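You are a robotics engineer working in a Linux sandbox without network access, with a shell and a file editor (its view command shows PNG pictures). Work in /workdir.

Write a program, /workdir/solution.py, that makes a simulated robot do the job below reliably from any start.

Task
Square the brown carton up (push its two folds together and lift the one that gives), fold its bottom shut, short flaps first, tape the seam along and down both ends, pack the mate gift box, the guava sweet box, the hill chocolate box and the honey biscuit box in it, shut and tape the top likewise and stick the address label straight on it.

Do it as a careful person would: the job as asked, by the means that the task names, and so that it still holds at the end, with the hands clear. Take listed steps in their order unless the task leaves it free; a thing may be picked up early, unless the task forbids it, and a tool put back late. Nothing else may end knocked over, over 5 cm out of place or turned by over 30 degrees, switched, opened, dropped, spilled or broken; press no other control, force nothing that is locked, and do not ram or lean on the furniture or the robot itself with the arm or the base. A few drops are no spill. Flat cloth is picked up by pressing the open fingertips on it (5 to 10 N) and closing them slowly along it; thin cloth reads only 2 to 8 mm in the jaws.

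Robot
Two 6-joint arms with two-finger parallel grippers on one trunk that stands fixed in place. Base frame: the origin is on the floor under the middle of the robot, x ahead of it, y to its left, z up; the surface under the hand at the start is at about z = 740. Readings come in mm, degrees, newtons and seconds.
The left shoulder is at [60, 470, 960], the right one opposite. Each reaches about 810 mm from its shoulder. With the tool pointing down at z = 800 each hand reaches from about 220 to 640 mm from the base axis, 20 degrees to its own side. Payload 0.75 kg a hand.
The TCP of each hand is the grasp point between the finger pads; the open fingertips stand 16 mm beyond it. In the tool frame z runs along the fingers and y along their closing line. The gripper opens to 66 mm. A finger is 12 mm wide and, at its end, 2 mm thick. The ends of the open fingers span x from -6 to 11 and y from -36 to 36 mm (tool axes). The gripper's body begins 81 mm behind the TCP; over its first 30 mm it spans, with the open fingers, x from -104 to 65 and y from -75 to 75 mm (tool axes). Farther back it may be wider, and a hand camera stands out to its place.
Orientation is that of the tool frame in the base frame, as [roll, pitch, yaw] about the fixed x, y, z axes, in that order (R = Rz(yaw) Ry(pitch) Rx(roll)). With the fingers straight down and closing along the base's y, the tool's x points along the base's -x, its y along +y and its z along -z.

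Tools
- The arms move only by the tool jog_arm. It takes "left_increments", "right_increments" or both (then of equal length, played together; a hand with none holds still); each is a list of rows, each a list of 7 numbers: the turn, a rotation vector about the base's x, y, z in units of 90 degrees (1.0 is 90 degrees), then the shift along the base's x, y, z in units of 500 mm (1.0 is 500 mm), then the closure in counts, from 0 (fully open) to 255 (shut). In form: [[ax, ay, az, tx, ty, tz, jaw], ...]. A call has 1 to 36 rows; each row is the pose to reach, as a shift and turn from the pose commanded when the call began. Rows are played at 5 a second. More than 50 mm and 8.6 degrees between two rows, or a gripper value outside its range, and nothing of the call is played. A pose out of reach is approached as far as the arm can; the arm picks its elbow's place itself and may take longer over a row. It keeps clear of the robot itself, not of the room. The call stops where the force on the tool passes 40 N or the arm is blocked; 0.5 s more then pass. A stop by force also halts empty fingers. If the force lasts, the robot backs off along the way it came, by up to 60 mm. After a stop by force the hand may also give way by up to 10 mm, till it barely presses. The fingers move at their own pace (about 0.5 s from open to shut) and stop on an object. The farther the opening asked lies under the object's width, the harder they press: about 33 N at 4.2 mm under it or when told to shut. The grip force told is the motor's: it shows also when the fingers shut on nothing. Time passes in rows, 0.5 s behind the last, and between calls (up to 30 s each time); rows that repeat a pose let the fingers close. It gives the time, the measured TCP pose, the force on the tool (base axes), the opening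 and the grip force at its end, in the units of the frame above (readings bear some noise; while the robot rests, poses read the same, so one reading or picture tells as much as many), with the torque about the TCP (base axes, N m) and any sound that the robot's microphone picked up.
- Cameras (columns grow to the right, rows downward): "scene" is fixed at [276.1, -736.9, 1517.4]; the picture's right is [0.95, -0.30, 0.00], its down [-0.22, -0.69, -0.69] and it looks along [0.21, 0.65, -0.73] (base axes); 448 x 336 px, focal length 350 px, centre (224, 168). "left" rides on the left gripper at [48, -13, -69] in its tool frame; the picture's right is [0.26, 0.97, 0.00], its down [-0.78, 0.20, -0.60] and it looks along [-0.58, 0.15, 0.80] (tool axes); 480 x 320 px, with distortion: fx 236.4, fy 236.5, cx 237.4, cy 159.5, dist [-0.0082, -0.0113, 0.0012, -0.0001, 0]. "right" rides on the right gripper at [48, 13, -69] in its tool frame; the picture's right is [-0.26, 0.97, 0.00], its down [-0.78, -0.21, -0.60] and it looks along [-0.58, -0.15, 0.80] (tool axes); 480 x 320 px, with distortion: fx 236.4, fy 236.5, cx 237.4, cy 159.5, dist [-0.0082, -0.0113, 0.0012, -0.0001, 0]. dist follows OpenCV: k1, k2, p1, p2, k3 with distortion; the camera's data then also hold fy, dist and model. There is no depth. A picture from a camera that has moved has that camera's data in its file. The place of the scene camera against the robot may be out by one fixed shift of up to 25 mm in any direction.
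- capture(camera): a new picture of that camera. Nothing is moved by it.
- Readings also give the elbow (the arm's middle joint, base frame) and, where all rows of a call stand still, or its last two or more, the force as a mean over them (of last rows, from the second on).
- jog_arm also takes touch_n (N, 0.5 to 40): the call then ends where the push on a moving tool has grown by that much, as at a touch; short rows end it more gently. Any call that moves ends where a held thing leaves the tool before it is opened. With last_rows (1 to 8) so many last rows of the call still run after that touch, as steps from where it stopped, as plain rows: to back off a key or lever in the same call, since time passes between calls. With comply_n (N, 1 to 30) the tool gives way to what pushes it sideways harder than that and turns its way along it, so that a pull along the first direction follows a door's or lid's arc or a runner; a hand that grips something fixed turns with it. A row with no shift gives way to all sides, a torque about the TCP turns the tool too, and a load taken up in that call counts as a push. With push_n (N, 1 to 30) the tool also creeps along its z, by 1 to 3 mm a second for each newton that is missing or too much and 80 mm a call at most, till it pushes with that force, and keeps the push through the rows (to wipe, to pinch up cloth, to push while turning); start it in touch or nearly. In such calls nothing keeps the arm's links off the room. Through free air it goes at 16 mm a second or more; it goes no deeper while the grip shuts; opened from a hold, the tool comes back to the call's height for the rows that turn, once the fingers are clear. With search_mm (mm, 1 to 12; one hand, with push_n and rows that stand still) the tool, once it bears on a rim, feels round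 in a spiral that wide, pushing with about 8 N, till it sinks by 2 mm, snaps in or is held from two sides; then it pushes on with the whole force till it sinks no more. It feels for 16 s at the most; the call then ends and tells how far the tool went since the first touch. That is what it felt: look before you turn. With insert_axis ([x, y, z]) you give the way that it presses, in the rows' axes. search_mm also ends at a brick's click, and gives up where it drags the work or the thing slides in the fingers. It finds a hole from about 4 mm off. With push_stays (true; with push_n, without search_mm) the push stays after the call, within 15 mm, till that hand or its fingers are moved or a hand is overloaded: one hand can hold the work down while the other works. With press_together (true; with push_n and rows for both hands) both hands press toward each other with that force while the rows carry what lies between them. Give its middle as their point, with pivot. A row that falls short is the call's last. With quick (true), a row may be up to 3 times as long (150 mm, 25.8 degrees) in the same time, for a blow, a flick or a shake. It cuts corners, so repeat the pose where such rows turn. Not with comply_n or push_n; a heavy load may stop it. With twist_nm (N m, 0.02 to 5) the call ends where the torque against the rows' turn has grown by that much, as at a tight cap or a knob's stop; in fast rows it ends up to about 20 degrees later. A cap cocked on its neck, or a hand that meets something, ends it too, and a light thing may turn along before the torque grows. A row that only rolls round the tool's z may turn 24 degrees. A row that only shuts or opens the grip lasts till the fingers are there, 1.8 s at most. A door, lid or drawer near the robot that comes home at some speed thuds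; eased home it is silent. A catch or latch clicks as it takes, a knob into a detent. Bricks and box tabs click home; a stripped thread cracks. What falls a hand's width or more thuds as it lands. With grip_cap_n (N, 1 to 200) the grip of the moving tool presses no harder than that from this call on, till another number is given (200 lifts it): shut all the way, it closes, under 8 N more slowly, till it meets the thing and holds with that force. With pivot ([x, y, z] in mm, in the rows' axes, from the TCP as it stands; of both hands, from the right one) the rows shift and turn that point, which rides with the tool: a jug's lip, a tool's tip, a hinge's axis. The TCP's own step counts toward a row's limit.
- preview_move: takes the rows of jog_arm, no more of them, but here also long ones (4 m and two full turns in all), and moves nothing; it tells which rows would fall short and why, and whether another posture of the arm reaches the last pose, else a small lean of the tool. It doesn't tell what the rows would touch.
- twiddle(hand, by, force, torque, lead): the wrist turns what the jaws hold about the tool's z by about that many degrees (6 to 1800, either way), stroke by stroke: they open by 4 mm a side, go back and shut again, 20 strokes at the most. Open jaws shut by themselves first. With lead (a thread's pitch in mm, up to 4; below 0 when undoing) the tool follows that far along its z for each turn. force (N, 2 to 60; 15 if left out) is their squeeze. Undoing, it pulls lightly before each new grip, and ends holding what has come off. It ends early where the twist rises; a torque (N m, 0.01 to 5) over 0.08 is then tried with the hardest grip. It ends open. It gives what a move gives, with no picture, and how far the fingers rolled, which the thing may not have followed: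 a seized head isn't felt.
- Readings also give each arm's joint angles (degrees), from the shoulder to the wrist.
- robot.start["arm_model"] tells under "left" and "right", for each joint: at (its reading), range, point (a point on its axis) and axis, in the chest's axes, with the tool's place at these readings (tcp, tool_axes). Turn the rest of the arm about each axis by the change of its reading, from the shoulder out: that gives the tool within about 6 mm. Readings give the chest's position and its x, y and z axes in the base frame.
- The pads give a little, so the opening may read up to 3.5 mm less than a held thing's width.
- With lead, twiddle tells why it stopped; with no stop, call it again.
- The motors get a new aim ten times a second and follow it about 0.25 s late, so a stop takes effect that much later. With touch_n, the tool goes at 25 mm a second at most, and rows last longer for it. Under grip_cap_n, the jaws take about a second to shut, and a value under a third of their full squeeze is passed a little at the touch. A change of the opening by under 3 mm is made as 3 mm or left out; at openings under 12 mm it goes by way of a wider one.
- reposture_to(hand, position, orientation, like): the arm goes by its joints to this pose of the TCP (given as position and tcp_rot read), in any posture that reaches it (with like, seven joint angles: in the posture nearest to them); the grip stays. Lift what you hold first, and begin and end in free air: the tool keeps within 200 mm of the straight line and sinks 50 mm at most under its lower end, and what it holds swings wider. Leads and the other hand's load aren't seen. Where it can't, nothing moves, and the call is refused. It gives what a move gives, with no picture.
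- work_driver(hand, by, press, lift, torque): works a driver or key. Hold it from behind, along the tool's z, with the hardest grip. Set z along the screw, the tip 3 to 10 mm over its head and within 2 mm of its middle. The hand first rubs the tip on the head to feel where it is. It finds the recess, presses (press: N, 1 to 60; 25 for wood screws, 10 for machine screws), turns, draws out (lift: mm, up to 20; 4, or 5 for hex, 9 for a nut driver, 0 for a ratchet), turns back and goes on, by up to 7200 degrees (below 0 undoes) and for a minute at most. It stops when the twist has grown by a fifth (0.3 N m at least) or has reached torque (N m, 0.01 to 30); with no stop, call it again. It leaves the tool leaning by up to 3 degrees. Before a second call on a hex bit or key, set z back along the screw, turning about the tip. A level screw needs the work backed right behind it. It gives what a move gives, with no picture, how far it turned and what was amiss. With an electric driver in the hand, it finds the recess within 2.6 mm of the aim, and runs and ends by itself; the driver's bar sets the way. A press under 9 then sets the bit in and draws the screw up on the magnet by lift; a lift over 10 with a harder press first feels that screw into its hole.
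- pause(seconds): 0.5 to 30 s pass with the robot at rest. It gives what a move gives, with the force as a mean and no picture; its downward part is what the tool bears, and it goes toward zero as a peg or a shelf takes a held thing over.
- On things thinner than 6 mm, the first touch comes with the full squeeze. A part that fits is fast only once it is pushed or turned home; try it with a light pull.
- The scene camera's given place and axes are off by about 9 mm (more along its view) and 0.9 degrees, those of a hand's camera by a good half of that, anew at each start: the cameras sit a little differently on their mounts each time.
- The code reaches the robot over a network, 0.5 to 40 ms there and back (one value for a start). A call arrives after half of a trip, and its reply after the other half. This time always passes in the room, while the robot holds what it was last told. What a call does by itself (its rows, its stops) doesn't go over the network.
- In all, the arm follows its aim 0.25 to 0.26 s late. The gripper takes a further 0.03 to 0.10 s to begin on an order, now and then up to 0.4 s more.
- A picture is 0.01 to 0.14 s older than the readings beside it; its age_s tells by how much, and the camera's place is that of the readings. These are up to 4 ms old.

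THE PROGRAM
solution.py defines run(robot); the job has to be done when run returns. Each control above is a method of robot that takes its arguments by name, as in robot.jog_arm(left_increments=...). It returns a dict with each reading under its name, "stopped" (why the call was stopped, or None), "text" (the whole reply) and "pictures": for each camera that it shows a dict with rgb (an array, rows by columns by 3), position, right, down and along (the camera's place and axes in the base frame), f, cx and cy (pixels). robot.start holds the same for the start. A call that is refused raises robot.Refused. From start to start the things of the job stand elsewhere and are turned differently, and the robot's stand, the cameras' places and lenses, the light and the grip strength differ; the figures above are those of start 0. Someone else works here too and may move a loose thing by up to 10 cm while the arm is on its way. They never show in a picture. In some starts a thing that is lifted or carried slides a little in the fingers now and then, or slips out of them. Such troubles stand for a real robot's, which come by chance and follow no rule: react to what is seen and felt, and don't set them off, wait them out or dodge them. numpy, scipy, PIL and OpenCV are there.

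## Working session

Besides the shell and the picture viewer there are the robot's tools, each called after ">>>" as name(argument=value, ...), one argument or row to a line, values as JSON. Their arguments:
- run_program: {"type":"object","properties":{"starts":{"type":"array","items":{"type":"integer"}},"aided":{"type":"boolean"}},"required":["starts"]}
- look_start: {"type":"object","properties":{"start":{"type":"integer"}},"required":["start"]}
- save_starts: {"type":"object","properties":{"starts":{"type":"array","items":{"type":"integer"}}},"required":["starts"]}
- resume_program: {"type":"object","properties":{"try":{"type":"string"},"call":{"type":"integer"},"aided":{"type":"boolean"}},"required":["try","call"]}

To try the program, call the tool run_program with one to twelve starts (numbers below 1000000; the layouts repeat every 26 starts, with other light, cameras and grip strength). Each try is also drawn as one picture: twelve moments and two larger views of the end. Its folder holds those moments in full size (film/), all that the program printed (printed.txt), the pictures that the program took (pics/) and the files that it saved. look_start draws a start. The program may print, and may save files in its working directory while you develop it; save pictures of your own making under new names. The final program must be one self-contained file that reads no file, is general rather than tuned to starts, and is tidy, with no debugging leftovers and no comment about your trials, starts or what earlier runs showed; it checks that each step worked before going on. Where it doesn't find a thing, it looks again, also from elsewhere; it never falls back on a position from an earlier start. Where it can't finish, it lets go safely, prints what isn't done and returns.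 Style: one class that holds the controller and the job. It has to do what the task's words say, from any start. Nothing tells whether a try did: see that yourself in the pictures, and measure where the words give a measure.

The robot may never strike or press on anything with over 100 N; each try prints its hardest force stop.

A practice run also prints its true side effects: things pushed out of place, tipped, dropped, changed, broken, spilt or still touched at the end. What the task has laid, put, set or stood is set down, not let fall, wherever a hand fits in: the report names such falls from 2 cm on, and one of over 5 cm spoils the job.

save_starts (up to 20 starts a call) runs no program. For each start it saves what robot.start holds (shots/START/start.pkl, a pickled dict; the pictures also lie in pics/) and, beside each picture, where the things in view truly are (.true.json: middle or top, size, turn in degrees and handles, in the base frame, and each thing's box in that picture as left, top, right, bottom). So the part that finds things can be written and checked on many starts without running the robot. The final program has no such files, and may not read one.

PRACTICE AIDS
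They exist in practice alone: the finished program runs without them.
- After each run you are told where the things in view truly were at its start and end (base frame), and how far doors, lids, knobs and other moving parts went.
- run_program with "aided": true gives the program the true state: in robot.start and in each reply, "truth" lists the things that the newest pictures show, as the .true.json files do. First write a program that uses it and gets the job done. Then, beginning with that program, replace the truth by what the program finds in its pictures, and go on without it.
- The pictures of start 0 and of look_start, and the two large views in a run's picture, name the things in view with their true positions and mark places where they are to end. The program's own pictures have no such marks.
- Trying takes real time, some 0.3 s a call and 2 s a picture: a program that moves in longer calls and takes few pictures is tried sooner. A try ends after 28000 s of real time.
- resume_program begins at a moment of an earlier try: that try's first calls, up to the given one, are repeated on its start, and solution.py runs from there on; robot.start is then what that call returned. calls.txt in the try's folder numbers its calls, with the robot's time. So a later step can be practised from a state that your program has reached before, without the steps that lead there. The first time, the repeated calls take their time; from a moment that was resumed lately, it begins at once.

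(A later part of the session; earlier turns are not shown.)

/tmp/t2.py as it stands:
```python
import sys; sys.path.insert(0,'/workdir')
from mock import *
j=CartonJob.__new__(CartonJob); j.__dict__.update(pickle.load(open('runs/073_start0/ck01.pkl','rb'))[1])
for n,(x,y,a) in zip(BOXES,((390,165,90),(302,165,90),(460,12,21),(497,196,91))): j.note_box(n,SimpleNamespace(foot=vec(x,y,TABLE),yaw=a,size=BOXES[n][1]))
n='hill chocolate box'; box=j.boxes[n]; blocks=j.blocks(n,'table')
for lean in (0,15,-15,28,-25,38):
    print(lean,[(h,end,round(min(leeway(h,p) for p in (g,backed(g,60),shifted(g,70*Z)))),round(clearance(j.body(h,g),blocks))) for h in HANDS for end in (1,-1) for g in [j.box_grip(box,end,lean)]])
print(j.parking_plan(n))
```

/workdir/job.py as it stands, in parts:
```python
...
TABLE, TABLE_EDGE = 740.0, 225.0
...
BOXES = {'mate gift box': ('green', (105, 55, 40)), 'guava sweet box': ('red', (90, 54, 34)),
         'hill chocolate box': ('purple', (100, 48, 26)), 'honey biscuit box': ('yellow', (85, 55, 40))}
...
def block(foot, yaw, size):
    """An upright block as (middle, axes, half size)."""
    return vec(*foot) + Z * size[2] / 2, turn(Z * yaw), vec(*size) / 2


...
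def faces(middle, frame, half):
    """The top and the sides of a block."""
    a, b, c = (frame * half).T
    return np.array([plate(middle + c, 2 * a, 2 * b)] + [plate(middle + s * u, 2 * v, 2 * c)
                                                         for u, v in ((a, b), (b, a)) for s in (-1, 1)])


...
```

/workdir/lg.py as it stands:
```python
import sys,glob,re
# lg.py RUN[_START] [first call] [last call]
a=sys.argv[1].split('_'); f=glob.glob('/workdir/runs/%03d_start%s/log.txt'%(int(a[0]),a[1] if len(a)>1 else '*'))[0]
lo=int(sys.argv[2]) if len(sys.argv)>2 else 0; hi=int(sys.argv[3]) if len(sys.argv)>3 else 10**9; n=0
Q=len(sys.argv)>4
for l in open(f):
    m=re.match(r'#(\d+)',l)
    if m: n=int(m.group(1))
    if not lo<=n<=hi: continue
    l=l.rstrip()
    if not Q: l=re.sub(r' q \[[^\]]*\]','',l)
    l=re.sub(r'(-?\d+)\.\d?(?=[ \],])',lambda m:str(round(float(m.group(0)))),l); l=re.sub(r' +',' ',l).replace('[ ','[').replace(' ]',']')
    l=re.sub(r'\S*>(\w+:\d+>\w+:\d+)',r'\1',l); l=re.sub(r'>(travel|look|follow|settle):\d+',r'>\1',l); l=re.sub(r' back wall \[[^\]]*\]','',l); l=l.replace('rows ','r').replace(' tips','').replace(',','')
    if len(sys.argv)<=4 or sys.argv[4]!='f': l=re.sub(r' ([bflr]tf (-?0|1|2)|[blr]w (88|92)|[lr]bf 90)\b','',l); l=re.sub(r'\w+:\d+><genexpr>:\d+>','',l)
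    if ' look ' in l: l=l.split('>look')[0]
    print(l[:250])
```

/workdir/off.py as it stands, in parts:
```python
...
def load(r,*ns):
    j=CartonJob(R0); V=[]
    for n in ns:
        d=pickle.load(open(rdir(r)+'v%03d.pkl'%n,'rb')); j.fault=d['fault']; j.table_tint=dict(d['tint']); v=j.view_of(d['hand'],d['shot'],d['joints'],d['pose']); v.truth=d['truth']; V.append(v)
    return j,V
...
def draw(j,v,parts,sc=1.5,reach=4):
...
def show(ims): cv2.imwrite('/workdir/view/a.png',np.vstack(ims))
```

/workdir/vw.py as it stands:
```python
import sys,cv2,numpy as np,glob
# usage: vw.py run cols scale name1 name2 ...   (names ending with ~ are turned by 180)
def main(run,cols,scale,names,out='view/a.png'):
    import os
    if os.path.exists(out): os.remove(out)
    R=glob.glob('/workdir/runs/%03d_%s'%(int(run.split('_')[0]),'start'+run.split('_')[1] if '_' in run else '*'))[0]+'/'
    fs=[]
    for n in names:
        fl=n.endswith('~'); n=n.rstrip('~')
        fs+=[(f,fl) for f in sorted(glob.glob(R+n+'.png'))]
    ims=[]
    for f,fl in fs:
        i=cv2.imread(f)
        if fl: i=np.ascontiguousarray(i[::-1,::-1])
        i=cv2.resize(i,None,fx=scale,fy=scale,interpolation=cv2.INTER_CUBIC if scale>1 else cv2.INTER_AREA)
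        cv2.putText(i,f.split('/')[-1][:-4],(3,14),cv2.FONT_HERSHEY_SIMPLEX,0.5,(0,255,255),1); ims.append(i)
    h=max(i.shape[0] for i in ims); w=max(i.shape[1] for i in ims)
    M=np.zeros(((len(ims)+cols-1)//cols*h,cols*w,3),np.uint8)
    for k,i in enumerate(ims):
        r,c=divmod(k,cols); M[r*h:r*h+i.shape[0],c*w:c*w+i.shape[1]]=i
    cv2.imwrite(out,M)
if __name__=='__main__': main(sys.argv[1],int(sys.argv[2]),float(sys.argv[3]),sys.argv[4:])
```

View /workdir/view/a.png

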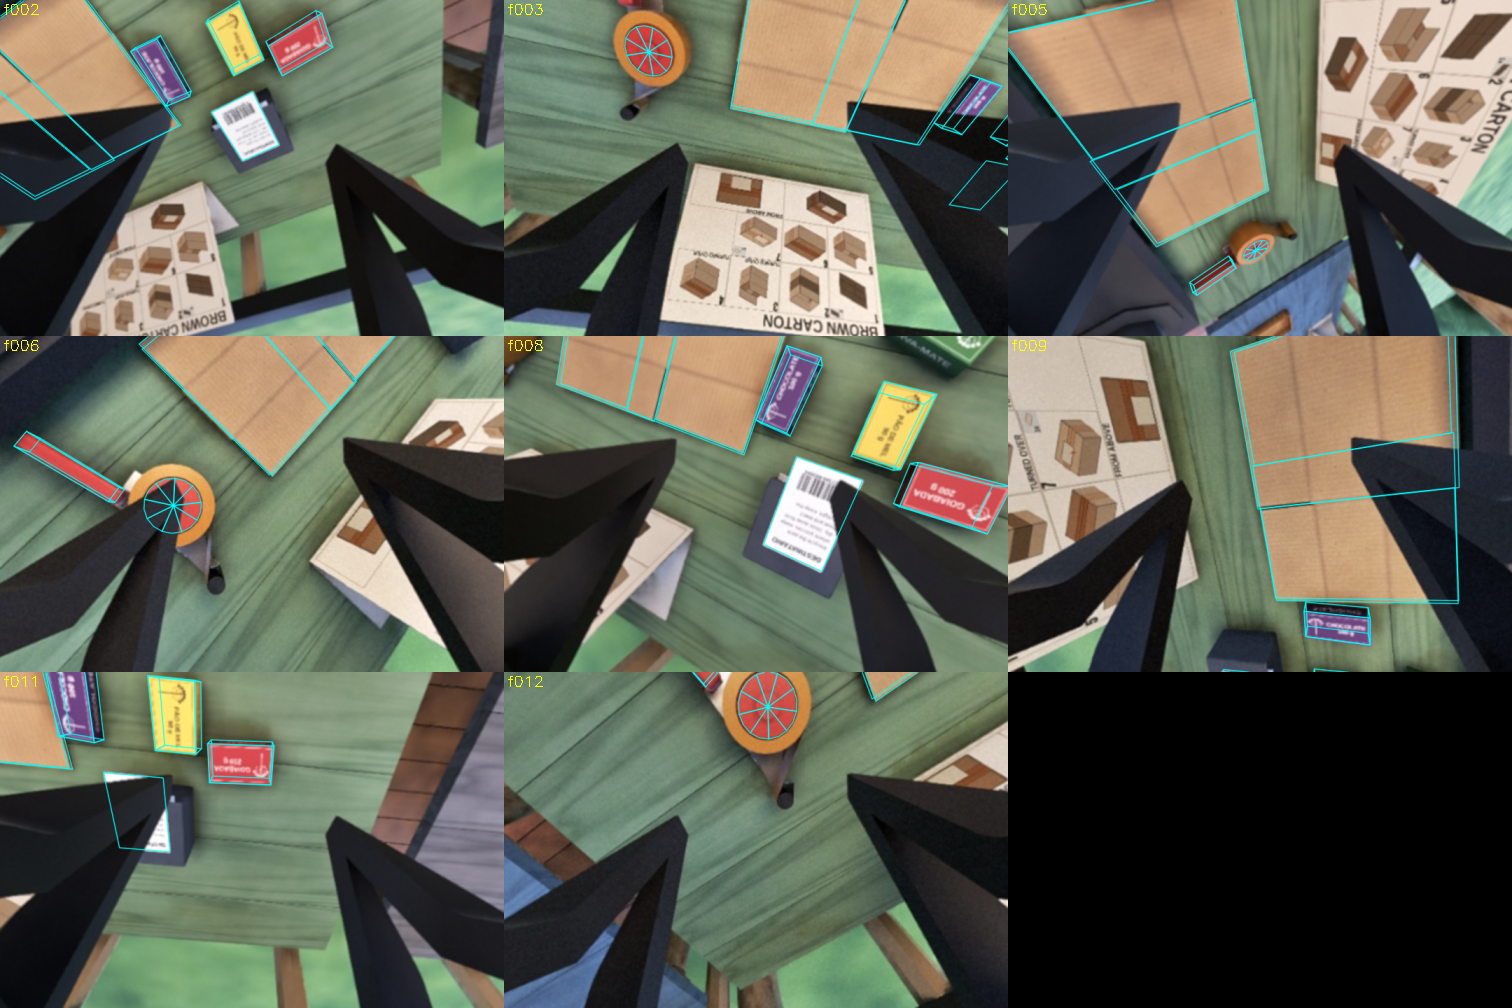

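```bash
cd /workdir; python3 lg.py 089_9 50 76 | cut -c1-210 | sed 's/ mate \[.*//' ; python3 vw.py 089_9 3 0.7 f068 f069 f071 f072 f161 f162
```

```text
#50 t58 overview:943>travel r7 | l [326 190 1115] lag [1 -2 3] F [5 -4 3] w 66 | r [326 -336 1109] lag [1 1 3] F [0 0 -4] w 65.8
 T bbf 0 bw 178 fbf -0 lbf 0 lw 2
#51 look left overview:944
#52 look right overview:944
 fit see_boxes:749>seek_box:735 [300 165 740 45] -> [300 165 740 45] sd [20 20 2 10] agree 0.00
 fit see_boxes:749>seek_box:735 [585 270 740 75] -> [590 279 740 77] sd [3 1 2 2] agree 1.00
 fit see_boxes:749>seek_box:735 [385 278 740 164] -> [385 278 740 164] sd [20 20 2 10] agree 0.00
 fit see_boxes:749>seek_box:735 [495 270 740 75] -> [498 274 740 75] sd [2 1 2 3] agree 1.00
 fit see_flat:966>find_card:957 [360 -15 -90] -> [366 -7 -91] sd [1 1 0] agree 0.90
#53 t61 pinch_folds:1034>travel r7 | l [366 10 813] lag [0 -1 2] F [1 -1 3] w 0 | r [360 -401 822] lag [1 2 2] F [1 0 2] w 65.8
 T front [355 -135 742] -91 0 bbf 0 bw 178 fbf -0 lbf 0 lw 2
#54 look left pinch_folds:1036
#55 look right pinch_folds:1036
 fit see_flat:966>find_card:957 [358 -15 -91] -> [369 -11 -91] sd [3 1 0] agree 0.81
#56 t63 square_up:1079>pinch_folds:1039 r6 | l [370 4 742] lag [0 0 0] F [2 -2 0] w 0 | r [358 -405 754] lag [0 0 0] F [-1 0 6] w 65 ['stopped in row 6 (right hand): the force on the tool passed its limit at 40
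 T front [355 -135 742] -91 0 bbf 0 bw 178 fbf -0 lbf 0 lw 2
#57 t64 square_up:1079>pinch_folds:1042 r1 | l [370 4 742] lag [0 1 -4] F [-6 8 11] w 0 | r [359 -404 758] lag [0 1 2] F [1 0 -5] w 65.8
 T front [355 -135 742] -91 0 bbf 0 bw 178 fbf -0 lbf 0 lw 2
#58 t64 pinch_folds:1043>settle r1 | r [359 -404 759] lag [0 1 1] F [1 0 -4] w 65.8
 T front [355 -135 742] -91 0 bbf 0 bw 178 fbf -0 lbf 0 lw 2
#59 t66 square_up:1079>pinch_folds:1045 r5 | r [364 -376 758] lag [-4 16 2] F [-4 -12 2] w 66.1
 T front [358 -120 743] -91 1 bbf 0 bw 178 fbf -0 lbf 0 lw 2
#60 t68 raise_fold:1061>swing_wall:1054 r9 | r [371 -368 834] lag [-6 27 2] F [-1 -19 -1] w 66.1
 T front [360 -118 766] -90 10 bbf 0 bw 178 fbf -0 lbf 0 lw 2
#61 t70 raise_fold:1063>swing_wall:1054 r4 | r [377 -368 833] lag [-12 41 3] F [-5 -28 5] w 66.1
 T front [361 -118 766] -89 10 bbf 0 bw 178 fbf -0 lbf 0 lw 2
#62 t71 raise_fold:1063>swing_wall:1054 r3 | r [377 -354 834] lag [-12 39 2] F [-3 -28 10] w 66.1
 T front [362 -118 744] -89 1 bbf -0 bw 151 fbf 1 lbf -0 lw 29
#63 t74 raise_fold:1066>swing_wall:1054 r14 | r [371 -240 924] lag [-4 3 -6] F [-6 -6 10] w 66.1
 T front [361 -119 744] -89 1 bbf -0 bw 100 fbf 1 lbf -0 lw 80
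#64 t76 raise_fold:1068>swing_wall:1054 r6 | r [379 -211 930] lag [0 0 0] F [4 2 1] w 66 ['stopped in row 6 (right hand): the force on the tool passed its limit at 42 N (the readings are from after the stop); t
 T front [369 -117 742] -89 1 bbf -0 fbf 1 lbf -0
#65 t80 raise_fold:1071>swing_wall:1054 r19 | r [361 -420 843] lag [2 1 1] F [0 0 -4] w 65.8
 T front [365 -117 742] -92 0 bbf -0 bw 171 fbf 1 lbf -0 lw 9
#66 t81 square_up:1080>raise_fold:1072 r3 | l [367 33 803] lag [3 2 4] F [4 -5 -4] w 0.0
 T front [365 -117 742] -92 0 bbf -0 bw 171 fbf 1 lbf -0 lw 9
#67 t83 overview:943>travel r7 | l [326 186 1114] lag [1 3 4] F [0 -1 -3] w 66 | r [326 -337 1110] lag [1 2 2] F [0 0 -4] w 65.8
 T front [365 -117 742] -92 0 bbf -0 bw 171 fbf 1 lw 9
#68 look left overview:944
#69 look right overview:944
 fit see_boxes:749>seek_box:735 [300 165 740 45] -> [300 165 740 45] sd [20 20 2 10] agree 0.00
 fit see_boxes:749>seek_box:735 [585 270 740 75] -> [590 279 740 76] sd [3 1 2 2] agree 1.00
 fit see_boxes:749>seek_box:735 [385 278 740 164] -> [385 278 740 164] sd [20 20 2 10] agree 0.00
 fit see_boxes:749>seek_box:735 [495 270 740 75] -> [498 274 740 74] sd [3 1 2 4] agree 1.00
 fit see_flat:966>find_card:957 [361 5 -87] -> [378 10 -90] sd [1 1 0] agree 0.70
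#70 t86 drag_flat:1002>travel r7 | l [376 -34 823] lag [3 -1 -1] F [-5 10 0] w 0 | r [379 -309 821] lag [1 -1 1] F [0 0 2] w 0.0
 T front [365 -117 742] -92 0 bbf -0 bw 171 fbf 1 lbf -0 lw 9
#71 look left drag_flat:1004
#72 look right drag_flat:1004
 fit see_flat:966>find_card:957 [394 -6 -88] -> [401 -12 -89] sd [3 1 1] agree 0.62
 fit see_flat:966>find_card:957 [378 10 -90] -> [400 -12 -89] sd [3 1 1] agree 0.62
#73 t88 overview:943>travel r7 | l [326 189 1117] lag [1 0 1] F [5 -5 3] w 66 | r [328 -335 1111] lag [0 0 0] F [0 0 -3] w 65.8
 T front [365 -117 742] -92 0 bbf -0 bw 171 fbf 1 lw 9
#74 look left overview:944
#75 look right overview:944
 fit see_boxes:749>seek_box:735 [300 165 740 45] -> [300 165 740 45] sd [20 20 2 10] agree 0.00
 fit see_boxes:749>seek_box:735 [585 270 740 75] -> [590 279 740 77] sd [3 1 2 2] agree 1.00
 fit see_boxes:749>seek_box:735 [385 278 740 164] -> [385 278 740 164] sd [20 20 2 10] agree 0.00
 fit see_boxes:749>seek_box:735 [495 270 740 75] -> [497 274 740 76] sd [3 1 2 4] agree 1.00
 fit see_flat:966>find_card:957 [369 4 -89] -> [378 10 -90] sd [1 1 0] agree 0.72
#76 t91 drag_flat:1002>travel r7 | l [377 -35 825] lag [1 0 -3] F [-4 7 1] w 0 | r [379 -310 822] lag [1 0 0] F [1 0 2] w 0.0
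 T front [365 -117 742] -92 0 bbf -0 bw 171 fbf 1 lbf -0 lw 9
```

View /workdir/view/a.png

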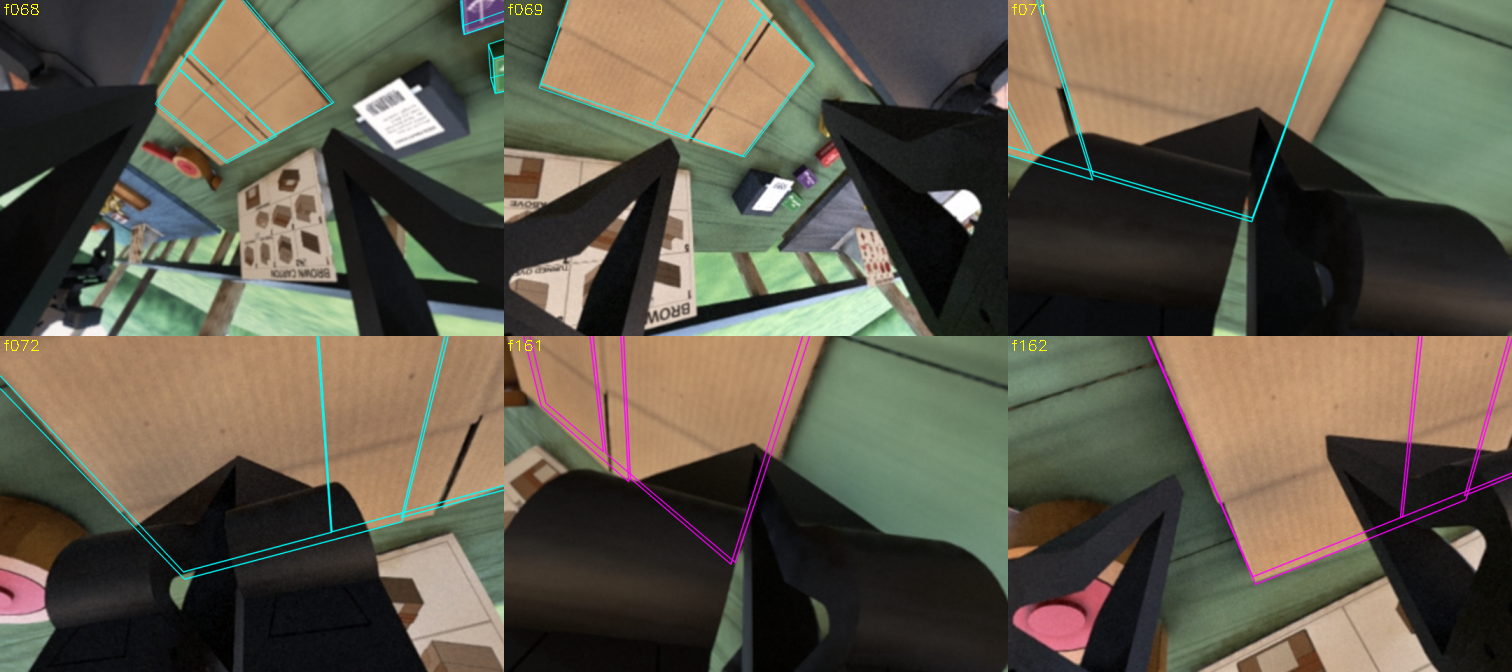

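```bash
cd /workdir; python3 lg.py 089_13 21 82 | cut -c1-230 | sed 's/ mate \[.*//; s/ \(bbf\|lbf\|fbf\|rbf\|bw\) -\?[0-9]*//g' | grep -v 'seek_box\|look left\|look right' 
```

```text
#21 t22 park:924 r3 | l [557 273 820] lag [-2 -3 2] F [0 0 -3] w 66.0
== step 2 square the carton up: call 21 sim 22 wall 71
#22 t24 overview:943>travel r7 | l [328 189 1115] lag [-2 0 2] F [7 -3 4] w 66 | r [328 -336 1109] lag [-1 1 2] F [5 0 2] w 66.0
 T front [417 -67 742] -90 0 lw 2 rw 2
 fit see_flat:966>find_card:957 [407 53 -90] -> [414 52 -90] sd [1 1 0] agree 0.92
#25 t28 drag_flat:1002>travel r7 | l [413 6 820] lag [1 0 2] F [-6 8 0] w 0 | r [412 -269 820] lag [0 1 2] F [0 0 3] w 0.0
 T front [417 -67 742] -90 0 lw 2
 fit see_flat:966>find_card:957 [414 52 -90] -> [418 60 -90] sd [3 1 1] agree 0.74
#28 t29 place_flat:1027>drag_flat:1006 r5 | l [417 13 753] lag [1 2 -9] F [-4 5 13] w 0 | r [417 -264 753] lag [0 3 -9] F [-17 -12 31] w 0.0
 T front [417 -67 742] -90 0 lw 2
#29 t31 place_flat:1027>drag_flat:1008 r8 | l [369 12 754] lag [-12 -3 -7] F [6 -4 0] w 0 | r [368 -265 754] lag [-11 0 -8] F [8 1 7] w 0.0
 T front [372 -67 742] -90 0 lw 2
#30 t32 place_flat:1027>drag_flat:1010 r2 | l [367 12 802] lag [2 0 1] F [2 -2 -3] w 0 | r [367 -266 800] lag [1 1 4] F [-1 0 -4] w 0.0
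 T front [370 -67 742] -91 0 lw 2
#31 t34 overview:943>travel r7 | l [328 188 1114] lag [-1 1 4] F [6 -4 4] w 66 | r [327 -336 1108] lag [0 1 4] F [0 0 -5] w 66.0
 T front [370 -67 742] -91 0 lw 2
 fit see_flat:966>find_card:957 [360 47 -90] -> [368 52 -91] sd [1 1 0] agree 0.91
#34 t37 drag_flat:1002>travel r6 | l [365 6 821] lag [2 1 1] F [-6 7 2] w 0 | r [364 -269 820] lag [1 1 2] F [1 -2 3] w 0.0
 T front [370 -67 742] -91 0 lw 2
 fit see_flat:966>find_card:957 [368 52 -91] -> [372 59 -91] sd [2 1 1] agree 0.81
#37 t39 place_flat:1027>drag_flat:1006 r5 | l [371 13 754] lag [0 0 0] F [-1 1 1] w 0 | r [369 -263 754] lag [0 0 0] F [0 0 0] w 0 ['stopped in row 5 (right hand): the force on the tool passed its limit at 42 N (the readings are f
 T front [371 -68 742] -90 0 lw 2
#38 t41 place_flat:1027>drag_flat:1008 r5 | l [370 12 754] lag [-11 -3 -7] F [7 -6 1] w 0 | r [368 -264 754] lag [-8 -1 -7] F [7 3 7] w 0.0
 T front [370 -69 742] -91 0 lw 2
#39 t42 place_flat:1027>drag_flat:1010 r2 | l [369 14 801] lag [1 -1 2] F [0 0 -3] w 0 | r [365 -266 799] lag [3 2 4] F [-1 0 -4] w 0.0
 T front [368 -70 742] -91 0 lw 2
#40 t44 overview:943>travel r7 | l [326 190 1115] lag [1 -1 3] F [3 -3 1] w 66 | r [326 -338 1108] lag [2 3 3] F [0 1 -2] w 66.0
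 T front [368 -70 742] -91 0 lw 2
 fit see_flat:966>find_card:957 [360 47 -90] -> [366 49 -91] sd [1 1 0] agree 0.91
#43 t46 pinch_folds:1034>travel r6 | l [368 68 817] lag [-1 -2 -2] F [1 0 2] w 0 | r [360 -343 824] lag [1 0 0] F [1 0 2] w 66.0
 T front [368 -70 742] -91 0 lw 2
 fit see_flat:966>find_card:957 [366 49 -91] -> [373 53 -91] sd [3 1 0] agree 0.69
 fit see_flat:966>find_card:957 [366 49 -91] -> [373 53 -91] sd [3 1 0] agree 0.69
#46 t48 square_up:1079>pinch_folds:1039 r6 | l [375 69 745] lag [-1 0 -9] F [-10 11 17] w 0 | r [365 -339 748] lag [1 0 -3] F [-1 -3 20] w 65.8
 T front [368 -70 742] -91 0 lw 2
#47 t49 square_up:1079>pinch_folds:1042 r1 | l [375 69 746] lag [-1 0 -4] F [0 -1 -1] w 0 | r [364 -339 754] lag [2 0 0] F [3 0 -4] w 66.0
 T front [368 -70 742] -91 0 lw 2
#48 t50 pinch_folds:1043>settle r1 | r [367 -339 755] lag [0 0 -1] F [-2 0 -2] w 66.0
 T front [368 -70 742] -91 0 lw 2
#49 t51 square_up:1079>pinch_folds:1045 r5 | r [371 -310 752] lag [-4 15 2] F [-4 -12 2] w 66.0
 T front [370 -52 744] -91 1 lw 2
#50 t52 square_up:1079>pinch_folds:1045 r2 | r [374 -306 752] lag [-6 21 2] F [-5 -16 4] w 66.0
 T front [373 -48 744] -91 1 lw 2
#51 t55 raise_fold:1061>swing_wall:1054 r9 | r [384 -298 826] lag [-10 27 4] F [-1 -16 -2] w 66.0
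 T front [377 -45 766] -90 10 lw 2
#52 t56 raise_fold:1063>swing_wall:1054 r4 | r [388 -296 826] lag [-15 39 4] F [-5 -25 5] w 66.0
 T front [379 -43 766] -89 10 lw 2
#53 t57 raise_fold:1063>swing_wall:1054 r4 | r [394 -294 826] lag [-20 49 5] F [-6 -30 4] w 66.0
 T front [381 -41 766] -89 10 lw 2
#54 t58 raise_fold:1063>swing_wall:1054 r4 | r [395 -284 826] lag [0 0 0] F [0 -2 1] w 66 ['stopped in row 3 (right hand): the force on the tool passed its limit at 40 N (the readings are from after the stop); the commanded pose i
 T front [382 -41 747] -89 1 lw 24
#55 t61 raise_fold:1071>swing_wall:1054 r12 | r [369 -349 837] lag [3 -2 2] F [0 0 -3] w 66.0
 T front [369 -53 744] -91 1 lw 2
#56 t62 square_up:1080>raise_fold:1072 r3 | l [372 97 809] lag [2 2 3] F [4 -5 -4] w 0.0
 T front [369 -53 742] -91 0 lw 2
#57 t64 overview:943>travel r6 | l [326 187 1115] lag [1 2 2] F [0 0 -4] w 66 | r [326 -332 1110] lag [1 -2 2] F [-1 1 -3] w 66.0
 T front [369 -53 742] -91 0 lw 2
 fit see_flat:966>find_card:957 [365 69 -91] -> [368 66 -91] sd [1 1 0] agree 0.89
#60 t67 pinch_folds:1034>travel r6 | l [368 84 816] lag [1 -2 -1] F [1 0 3] w 0 | r [362 -327 824] lag [1 2 0] F [0 -1 3] w 66.0
 T front [369 -53 742] -91 0 lw 2
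 fit see_flat:966>find_card:957 [368 66 -91] -> [371 68 -90] sd [2 1 0] agree 0.75
#63 t69 square_up:1079>pinch_folds:1039 r6 | l [370 84 745] lag [1 0 -9] F [-10 12 19] w 0 | r [366 -324 748] lag [2 0 -4] F [-3 -2 17] w 66.0
 T front [369 -53 742] -91 0 lw 2
#64 t70 square_up:1079>pinch_folds:1042 r1 | l [371 84 746] lag [0 0 -4] F [3 -1 -3] w 0 | r [365 -324 753] lag [3 1 1] F [3 0 -4] w 66.0
 T front [369 -53 742] -91 0 lw 2
#65 t70 pinch_folds:1043>settle r1 | r [369 -323 756] lag [-1 0 -2] F [-1 -1 -4] w 66.0
 T front [369 -53 742] -91 0 lw 2
#66 t71 pinch_folds:1043>settle r1 | r [371 -323 756] lag [-3 -1 -2] F [2 0 1] w 66.0
 T front [369 -53 742] -91 0 lw 2
#67 t72 pinch_folds:1043>settle r1 | r [364 -323 752] lag [4 -1 2] F [0 1 1] w 66.0
 T front [369 -53 742] -91 0 lw 2
#68 t73 square_up:1079>pinch_folds:1045 r5 | r [367 -292 751] lag [1 12 3] F [-5 -10 3] w 66.0
 T front [374 -34 742] -91 0 lw 2
#69 t74 square_up:1079>pinch_folds:1045 r2 | r [369 -289 749] lag [-1 19 5] F [-7 -14 5] w 66.0
 T front [377 -31 742] -91 0 lw 2
#70 t77 raise_fold:1061>swing_wall:1054 r9 | r [371 -268 824] lag [-3 15 4] F [0 -9 -2] w 66.0
 T front [378 -30 742] -91 0 lw 29
#71 t78 raise_fold:1063>swing_wall:1054 r4 | r [376 -260 826] lag [-7 21 1] F [-6 -17 7] w 66.0
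 T front [381 -28 742] -91 0 lw 32
#72 t81 raise_fold:1066>swing_wall:1054 r14 | r [370 -154 906] lag [0 5 2] F [-5 -7 0] w 66.0
 T front [377 -31 744] -92 1 lw 78
#73 t83 raise_fold:1068>swing_wall:1054 r6 | r [381 -116 902] lag [-10 14 -5] F [-2 -11 7] w 66.0
 T front [383 -54 744] -92 1 lw 103
#74 t84 square_up:1086 r1 | r [375 -107 891] lag [-5 5 -2] F [1 -3 6] w 66.0
 P75 front [378 -78 749] -93 3 lw 118
#76 t86 square_up:1087 r7 | l [371 236 931] lag [1 -1 0] F [-1 -1 -4] w 0.0
 P77 front [372 -73 742] -90 0 lw 116
#78 t88 square_up:1088>swing_wall:1054 r11 | r [376 -12 859] lag [-5 1 -15] F [-7 -11 16] w 66.0
 T front [379 -23 742] -91 0 lw 135
#79 t92 square_up:1090>swing_wall:1054 r16 | r [365 -227 983] lag [4 0 3] F [0 1 -3] w 66.0
 T front [373 -29 742] -91 0 lw 74
#80 t94 overview:943>travel r6 | l [328 189 1118] lag [-1 -1 0] F [-1 1 -3] w 66 | r [327 -335 1112] lag [1 0 0] F [1 2 -4] w 66.0
 T front [373 -29 742] -91 0 lw 74
 fit see_tube:969>find_card:957 [364 96 -90 70] -> [376 92 -92 75] sd [1 1 0 0] agree 0.70
 fit see_tube:969>find_card:957 [372 96 -90 70] -> [376 92 -92 75] sd [1 1 0 0] agree 0.69
 fit see_tube:969>find_card:957 [380 128 -90 51] -> [384 94 -90 60] sd [2 1 0 0] agree 0.45
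 fit see_tube:969>find_card:957 [372 96 -90 35] -> [393 88 -91 56] sd [3 1 1 2] agree 0.25
 fit see_tube:969>find_card:957 [388 112 -92 55] -> [382 94 -91 64] sd [2 1 0 2] agree 0.42
 fit see_tube:969>find_card:957 [372 96 -90 3] -> [406 88 -91 45] sd [3 1 1 2] agree 0.29
== step 3 stand it up: call 82 sim 94 wall 241
```

```bash
cd /workdir; python3 lg.py 089_18 40 134 | cut -c1-230 | sed 's/ mate \[.*//; s/ \(bbf\|lbf\|fbf\|rbf\|bw\) -\?[0-9]*//g' | grep -v 'seek_box\|look left\|look right' 
```

```text
#40 t46 park:924 r3 | l [511 242 819] lag [-1 -2 3] F [1 1 -4] w 66.0
== step 2 square the carton up: call 40 sim 46 wall 116
#41 t48 overview:943>travel r7 | l [329 191 1113] lag [-3 -2 5] F [6 -4 2] w 66 | r [327 -335 1110] lag [0 1 1] F [6 1 4] w 66.0
 T front [370 -165 742] -90 0 lw 2 rw 2
 fit see_flat:966>find_card:957 [365 -51 -90] -> [368 -45 -90] sd [1 1 0] agree 1.00
#44 t51 drag_flat:1002>travel r7 | l [365 -93 818] lag [3 3 4] F [-6 10 2] w 0 | r [369 -365 823] lag [1 1 -1] F [2 -1 2] w 0.0
 T front [370 -165 742] -90 0 lw 2 rw 2
 fit see_flat:966>find_card:957 [368 -37 -90] -> [366 -40 -88] sd [2 1 0] agree 0.53
 fit see_flat:966>find_card:957 [368 -45 -90] -> [366 -50 -88] sd [2 1 0] agree 0.56
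#47 t53 place_flat:1027>drag_flat:1006 r5 | l [371 -103 762] lag [0 0 0] F [0 0 0] w 0 | r [376 -370 756] lag [0 0 0] F [0 -1 3] w 0 ['stopped in row 5 (right hand): the force on the tool passed its limit at 44 N (the readings are
 T front [371 -166 746] -89 2 lw 2 rw 2
#48 t54 place_flat:1027>drag_flat:1008 r5 | l [375 -109 761] lag [-8 -2 -6] F [-4 9 6] w 0 | r [374 -377 756] lag [-7 -9 -7] F [5 8 7] w 0.0
 T front [373 -172 745] -91 2 lw 2 rw 2
#49 t56 place_flat:1027>drag_flat:1010 r2 | l [375 -108 807] lag [0 -1 4] F [0 -1 -4] w 0 | r [371 -378 801] lag [2 1 4] F [0 -1 -4] w 0.0
 T front [374 -174 742] -92 0 lw 2 rw 2
#50 t58 overview:943>travel r8 | l [327 190 1114] lag [-1 -1 3] F [5 -4 2] w 66 | r [328 -337 1107] lag [0 2 4] F [1 1 -4] w 66.0
 T front [374 -174 742] -92 0 lw 2 rw 2
 fit see_flat:966>find_card:957 [367 -57 -90] -> [375 -53 -91] sd [1 1 0] agree 0.96
#53 t61 drag_flat:1002>travel r7 | l [373 -96 823] lag [1 -2 -1] F [-6 10 1] w 0 | r [368 -372 824] lag [0 -1 -2] F [2 -1 4] w 0.0
 T front [374 -174 742] -92 0 lw 2 rw 2
 fit see_flat:966>find_card:957 [375 -45 -91] -> [375 -49 -90] sd [2 1 0] agree 0.59
 fit see_flat:966>find_card:957 [375 -53 -91] -> [375 -49 -90] sd [2 1 0] agree 0.59
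#56 t63 place_flat:1027>drag_flat:1006 r5 | l [374 -95 757] lag [0 0 0] F [0 1 0] w 0 | r [373 -369 758] lag [0 0 0] F [1 1 2] w 0 ['stopped in row 5 (right hand): the force on the tool passed its limit at 41 N (the readings are f
 T front [375 -175 743] -91 0 lw 2 rw 2
#57 t64 place_flat:1027>drag_flat:1008 r5 | l [374 -108 755] lag [-8 -3 -5] F [-4 13 6] w 0 | r [374 -378 758] lag [-7 -8 -7] F [4 6 9] w 0.0
 T front [374 -183 742] -90 0 lw 2 rw 2
#58 t66 place_flat:1027>drag_flat:1010 r2 | l [372 -105 800] lag [2 -3 4] F [3 -6 -2] w 0 | r [371 -378 805] lag [3 0 3] F [1 -2 -5] w 0.0
 T front [374 -183 742] -90 0 lw 2 rw 2
#59 t68 overview:943>travel r8 | l [326 190 1115] lag [0 -2 3] F [6 -5 3] w 66 | r [325 -332 1107] lag [2 -2 4] F [-1 1 -4] w 66.0
 T front [374 -183 742] -90 0 lw 2 rw 2
 fit see_flat:966>find_card:957 [367 -73 -90] -> [372 -62 -90] sd [1 1 0] agree 0.93
#62 t71 pinch_folds:1034>travel r7 | l [371 -46 815] lag [2 0 0] F [-5 6 2] w 0 | r [371 -458 825] lag [1 4 -1] F [1 -1 2] w 66.0
 T front [374 -183 742] -90 0 lw 2 rw 2
 fit see_flat:966>find_card:957 [364 -62 -90] -> [382 -63 -92] sd [2 1 0] agree 0.82
#65 t73 overview:943>travel r7 | l [328 186 1115] lag [-1 2 3] F [5 -4 2] w 66 | r [333 -339 1111] lag [-5 4 1] F [-1 0 -4] w 66.0
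 T front [374 -183 742] -90 0 lw 2 rw 2
 fit see_flat:966>find_card:957 [374 -63 -92] -> [372 -62 -90] sd [1 1 0] agree 0.94
#68 t76 drag_flat:1002>travel r8 | l [370 -108 821] lag [2 0 1] F [-6 11 2] w 0 | r [373 -384 822] lag [-1 2 0] F [1 0 3] w 0.0
 T front [374 -183 742] -90 0 lw 2 rw 2
 fit see_flat:966>find_card:957 [372 -54 -90] -> [370 -58 -89] sd [2 1 0] agree 0.55
 fit see_flat:966>find_card:957 [372 -62 -90] -> [371 -69 -89] sd [2 1 0] agree 0.53
#71 t78 place_flat:1027>drag_flat:1006 r5 | l [372 -109 757] lag [0 0 0] F [-2 3 1] w 0 | r [380 -382 758] lag [0 0 0] F [-1 1 1] w 0 ['stopped in row 5 (right hand): the force on the tool passed its limit at 40 N (the readings ar
 T front [375 -185 742] -90 0 lw 2 rw 2
#72 t80 place_flat:1027>drag_flat:1008 r5 | l [373 -110 755] lag [-6 0 -5] F [-5 11 7] w 0 | r [376 -384 758] lag [-9 -1 -7] F [8 3 5] w 0.0
 T front [374 -186 742] -91 0 lw 2 rw 2
#73 t81 place_flat:1027>drag_flat:1010 r2 | l [373 -108 802] lag [0 -2 3] F [1 -4 -3] w 0 | r [373 -387 805] lag [3 3 3] F [0 1 -4] w 0.0
 T front [374 -186 742] -91 0 lw 2 rw 2
#74 t83 overview:943>travel r8 | l [326 187 1113] lag [0 2 4] F [5 -5 3] w 66 | r [327 -335 1108] lag [0 0 3] F [0 1 -4] w 65.8
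 T front [374 -186 742] -91 0 lw 2 rw 2
 fit see_flat:966>find_card:957 [367 -73 -90] -> [374 -65 -91] sd [1 1 0] agree 0.97
#77 t86 pinch_folds:1034>travel r7 | l [375 -47 817] lag [-1 -2 -2] F [-2 4 2] w 0 | r [370 -458 824] lag [0 1 -1] F [1 1 3] w 65.8
 T front [374 -186 742] -91 0 lw 2 rw 2
 fit see_flat:966>find_card:957 [374 -65 -91] -> [383 -66 -92] sd [2 1 0] agree 0.87
#80 t88 overview:943>travel r7 | l [326 193 1118] lag [0 -5 0] F [4 -4 3] w 66 | r [327 -334 1112] lag [0 -1 0] F [0 0 -4] w 65.8
 T front [374 -186 742] -91 0 lw 2 rw 2
 fit see_flat:966>find_card:957 [375 -66 -92] -> [374 -65 -91] sd [1 1 0] agree 0.97
#83 t91 pinch_folds:1034>travel r7 | l [372 -44 817] lag [2 -5 -2] F [-4 6 2] w 0 | r [370 -457 825] lag [0 0 -2] F [2 0 2] w 65.8
 T front [374 -186 742] -91 0 lw 2 rw 2
 fit see_flat:966>find_card:957 [374 -65 -91] -> [383 -66 -92] sd [2 1 0] agree 0.86
#86 t93 overview:943>travel r7 | l [328 189 1119] lag [-1 -1 -1] F [6 -5 3] w 66 | r [327 -339 1110] lag [1 4 1] F [0 -1 -5] w 65.8
 T front [374 -186 742] -91 0 lw 2 rw 2
 fit see_flat:966>find_card:957 [359 -66 -88] -> [374 -65 -91] sd [1 1 0] agree 0.97
#89 t96 pinch_folds:1034>travel r7 | l [374 -45 815] lag [0 -4 0] F [-4 6 1] w 0 | r [366 -458 824] lag [4 1 0] F [2 0 2] w 65.8
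 T front [374 -186 742] -91 0 lw 2 rw 2
 fit see_flat:966>find_card:957 [374 -65 -91] -> [384 -66 -92] sd [2 1 0] agree 0.86
#92 t98 overview:943>travel r7 | l [328 188 1118] lag [-1 0 0] F [4 -4 2] w 66 | r [326 -338 1112] lag [2 4 0] F [1 0 -5] w 65.8
 T front [374 -186 742] -91 0 lw 2 rw 2
 fit see_flat:966>find_card:957 [376 -74 -92] -> [374 -65 -91] sd [1 1 0] agree 0.95
#95 t101 drag_flat:1002>travel r8 | l [371 -107 826] lag [3 -3 -4] F [-6 12 0] w 0 | r [370 -386 825] lag [1 1 -3] F [1 0 2] w 0.0
 T front [374 -186 742] -91 0 lw 2 rw 2
 fit see_flat:966>find_card:957 [374 -65 -91] -> [374 -60 -90] sd [2 1 0] agree 0.60
 fit see_flat:966>find_card:957 [374 -65 -91] -> [374 -60 -90] sd [2 1 0] agree 0.59
#98 t103 place_flat:1027>drag_flat:1006 r5 | l [373 -107 760] lag [0 0 0] F [-3 3 1] w 0 | r [375 -383 756] lag [0 0 0] F [1 0 1] w 0 ['stopped in row 5 (right hand): the force on the tool passed its limit at 41 N (the readings ar
 T front [375 -184 744] -91 1 lw 2 rw 2
#99 t105 place_flat:1027>drag_flat:1008 r5 | l [374 -108 758] lag [-7 -2 -5] F [-4 12 6] w 0 | r [375 -383 757] lag [-8 -2 -8] F [6 2 10] w 0.0
 T front [375 -184 744] -90 1 lw 2 rw 2
#100 t106 place_flat:1027>drag_flat:1010 r2 | l [372 -107 804] lag [2 -1 5] F [0 -3 -3] w 0 | r [371 -385 804] lag [4 2 3] F [-1 -1 -4] w 0.0
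 T front [375 -185 742] -91 0 lw 2 rw 2
#101 t108 overview:943>travel r8 | l [327 191 1114] lag [0 -3 4] F [4 -4 1] w 66 | r [326 -337 1109] lag [1 2 3] F [0 1 -3] w 66.0
 T front [375 -185 742] -91 0 lw 2 rw 2
 fit see_flat:966>find_card:957 [367 -73 -90] -> [375 -65 -91] sd [1 1 0] agree 0.97
#104 t111 drag_flat:1002>travel r8 | l [370 -114 820] lag [4 4 2] F [-4 8 2] w 0 | r [368 -383 824] lag [2 -1 -2] F [2 0 4] w 0.0
 T front [375 -185 742] -91 0 lw 2 rw 2
 fit see_flat:966>find_card:957 [375 -57 -91] -> [374 -60 -90] sd [2 1 0] agree 0.55
 fit see_flat:966>find_card:957 [375 -65 -91] -> [374 -60 -90] sd [2 1 0] agree 0.55
#107 t113 place_flat:1027>drag_flat:1006 r5 | l [375 -111 759] lag [0 0 0] F [3 -5 0] w 0 | r [377 -381 758] lag [0 0 0] F [-1 -1 2] w 0 ['stopped in row 5 (right hand): the force on the tool passed its limit at 42 N (the readings
 T front [376 -187 743] -91 1 lw 2 rw 2
#108 t115 place_flat:1027>drag_flat:1008 r5 | l [372 -109 756] lag [-5 -1 -4] F [-4 8 5] w 0 | r [377 -380 758] lag [-10 -5 -7] F [8 5 6] w 0.0
 T front [374 -186 742] -90 0 lw 2 rw 2
#109 t116 place_flat:1027>drag_flat:1010 r2 | l [370 -108 801] lag [2 -1 5] F [2 -3 -4] w 0 | r [375 -382 805] lag [2 2 3] F [0 0 -4] w 0.0
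 T front [374 -187 742] -91 0 lw 2 rw 2
#110 t118 overview:943>travel r8 | l [326 186 1112] lag [1 2 6] F [5 -5 3] w 66 | r [327 -336 1110] lag [1 2 2] F [0 1 -4] w 66.0
 T front [374 -187 742] -91 0 lw 2 rw 2
 fit see_flat:966>find_card:957 [367 -73 -90] -> [373 -66 -90] sd [1 1 0] agree 0.94
#113 t121 pinch_folds:1034>travel r7 | l [374 -44 816] lag [0 -6 -1] F [-4 6 3] w 0 | r [370 -459 821] lag [-1 1 3] F [1 0 3] w 66.0
 T front [374 -187 742] -91 0 lw 2 rw 2
 fit see_flat:966>find_card:957 [373 -66 -90] -> [382 -67 -92] sd [2 1 0] agree 0.86
#116 t123 square_up:1079>pinch_folds:1039 r6 | l [382 -48 745] lag [0 -3 -9] F [-7 10 11] w 0 | r [368 -460 752] lag [0 1 -7] F [-8 -2 33] w 65.0
 T front [374 -187 742] -91 0 lw 2 rw 2
#117 t124 square_up:1079>pinch_folds:1042 r1 | l [382 -47 745] lag [0 -4 -4] F [1 -3 -2] w 0 | r [366 -460 756] lag [2 1 2] F [4 -1 -4] w 66.0
 T front [374 -187 742] -91 0 lw 2 rw 2
#118 t124 pinch_folds:1043>settle r1 | r [366 -459 758] lag [1 0 -1] F [-1 0 -4] w 66.0
 T front [374 -187 742] -91 0 lw 2 rw 2
#119 t126 square_up:1079>pinch_folds:1045 r5 | r [370 -423 759] lag [-1 8 -1] F [1 -7 -2] w 66.0
 T front [383 -165 742] -93 0 lw 2 rw 2
#120 t127 square_up:1079>pinch_folds:1045 r2 | r [372 -418 759] lag [-2 14 -1] F [-4 -10 -2] w 66.0
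 T front [387 -161 742] -93 0 lw 2 rw 2
#121 t127 square_up:1079>pinch_folds:1045 r1 | r [374 -414 759] lag [-4 17 -2] F [-6 -12 2] w 66.0
 T front [392 -157 742] -94 0 lw 2 rw 2
#122 t130 raise_fold:1061>swing_wall:1054 r9 | r [380 -402 838] lag [-5 24 0] F [-2 -15 -2] w 66.0
 T front [395 -152 765] -93 11 lw 2 rw 2
#123 t131 raise_fold:1063>swing_wall:1054 r4 | r [382 -386 838] lag [-6 22 0] F [-6 -15 5] w 66.0
 T front [397 -152 742] -93 0 lw 30 rw 30
#124 t134 raise_fold:1066>swing_wall:1054 r14 | r [384 -278 923] lag [-5 3 -4] F [-5 -6 4] w 66.0
 T front [391 -161 743] -92 0 lw 80 rw 80
#125 t136 raise_fold:1068>swing_wall:1054 r5 | r [391 -241 927] lag [-10 9 -20] F [-11 -13 25] w 66.0
 T front [398 -164 743] -93 1 lw 94 rw 94
#126 t137 square_up:1086 r1 | r [391 -240 928] lag [-10 8 -14] F [-4 -9 8] w 66.0
 P127 front [398 -164 743] -93 1 lw 94 rw 94
#128 t139 square_up:1087 r7 | l [387 103 933] lag [1 -4 -2] F [4 -5 -1] w 0.0
 P129 front [391 -161 742] -90 0 lw 95 rw 95
#130 t141 square_up:1088>swing_wall:1054 r11 | r [388 -141 879] lag [-4 0 -11] F [-7 -9 12] w 66.0
 T front [389 -176 742] -91 0 lw 135 rw 135
#131 t145 square_up:1090>swing_wall:1054 r16 | r [376 -356 995] lag [0 -2 1] F [0 0 -4] w 66.0
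 T front [388 -183 742] -91 0 lw 71 rw 71
#132 t147 overview:943>travel r5 | l [326 191 1120] lag [1 -3 -2] F [1 -2 -2] w 66 | r [328 -336 1110] lag [0 2 1] F [0 0 -3] w 66.0
 T front [388 -183 742] -91 0 lw 71 rw 71
 fit see_tube:969>find_card:957 [380 -58 -90 70] -> [384 -62 -90 72] sd [1 1 0 0] agree 0.80
== step 3 stand it up: call 134 sim 147 wall 350
```

```bash
cd /workdir; cat > /tmp/a.py <<'E'
from off import *
j,V=load('089_16',8,20,22)
t=V[0].truth
ims=[]
for v in V:
    ims.append(draw(j,v,[('green',faces(*block((249,233,TABLE),72,BOXES['mate gift box'][1])))],1.5))
show(ims)
import json
P=[]
for s in range(26):
    T={}
    for c in ['scene','left','right']:
        for t in json.load(open(f'/workdir/shots/{s}/pics/000_{c}.true.json'))['things']: T[t['name']]=t
    P+=[T[n]['centre'][:2] for n in BOXES if n in T]
P=np.array(P); print(P.min(0),P.max(0)); print(sorted(P[:,0])[:10], sorted(P[:,1])[-10:])
E
cp /tmp/a.py t2.py; python3 t2.py
```

```text
found 33 expected 34
found 95 expected 101
[ 247. -103.] [590. 355.]
[np.float64(247.0), np.float64(253.0), np.float64(255.0), np.float64(264.0), np.float64(266.0), np.float64(271.0), np.float64(274.0), np.float64(276.0), np.float64(277.0), np.float64(278.0)] [np.float64(266.0), np.float64(270.0), np.float64(274.0), np.float64(276.0), np.float64(292.0), np.float64(296.0), np.float64(314.0), np.float64(314.0), np.float64(317.0), np.float64(355.0)]
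```

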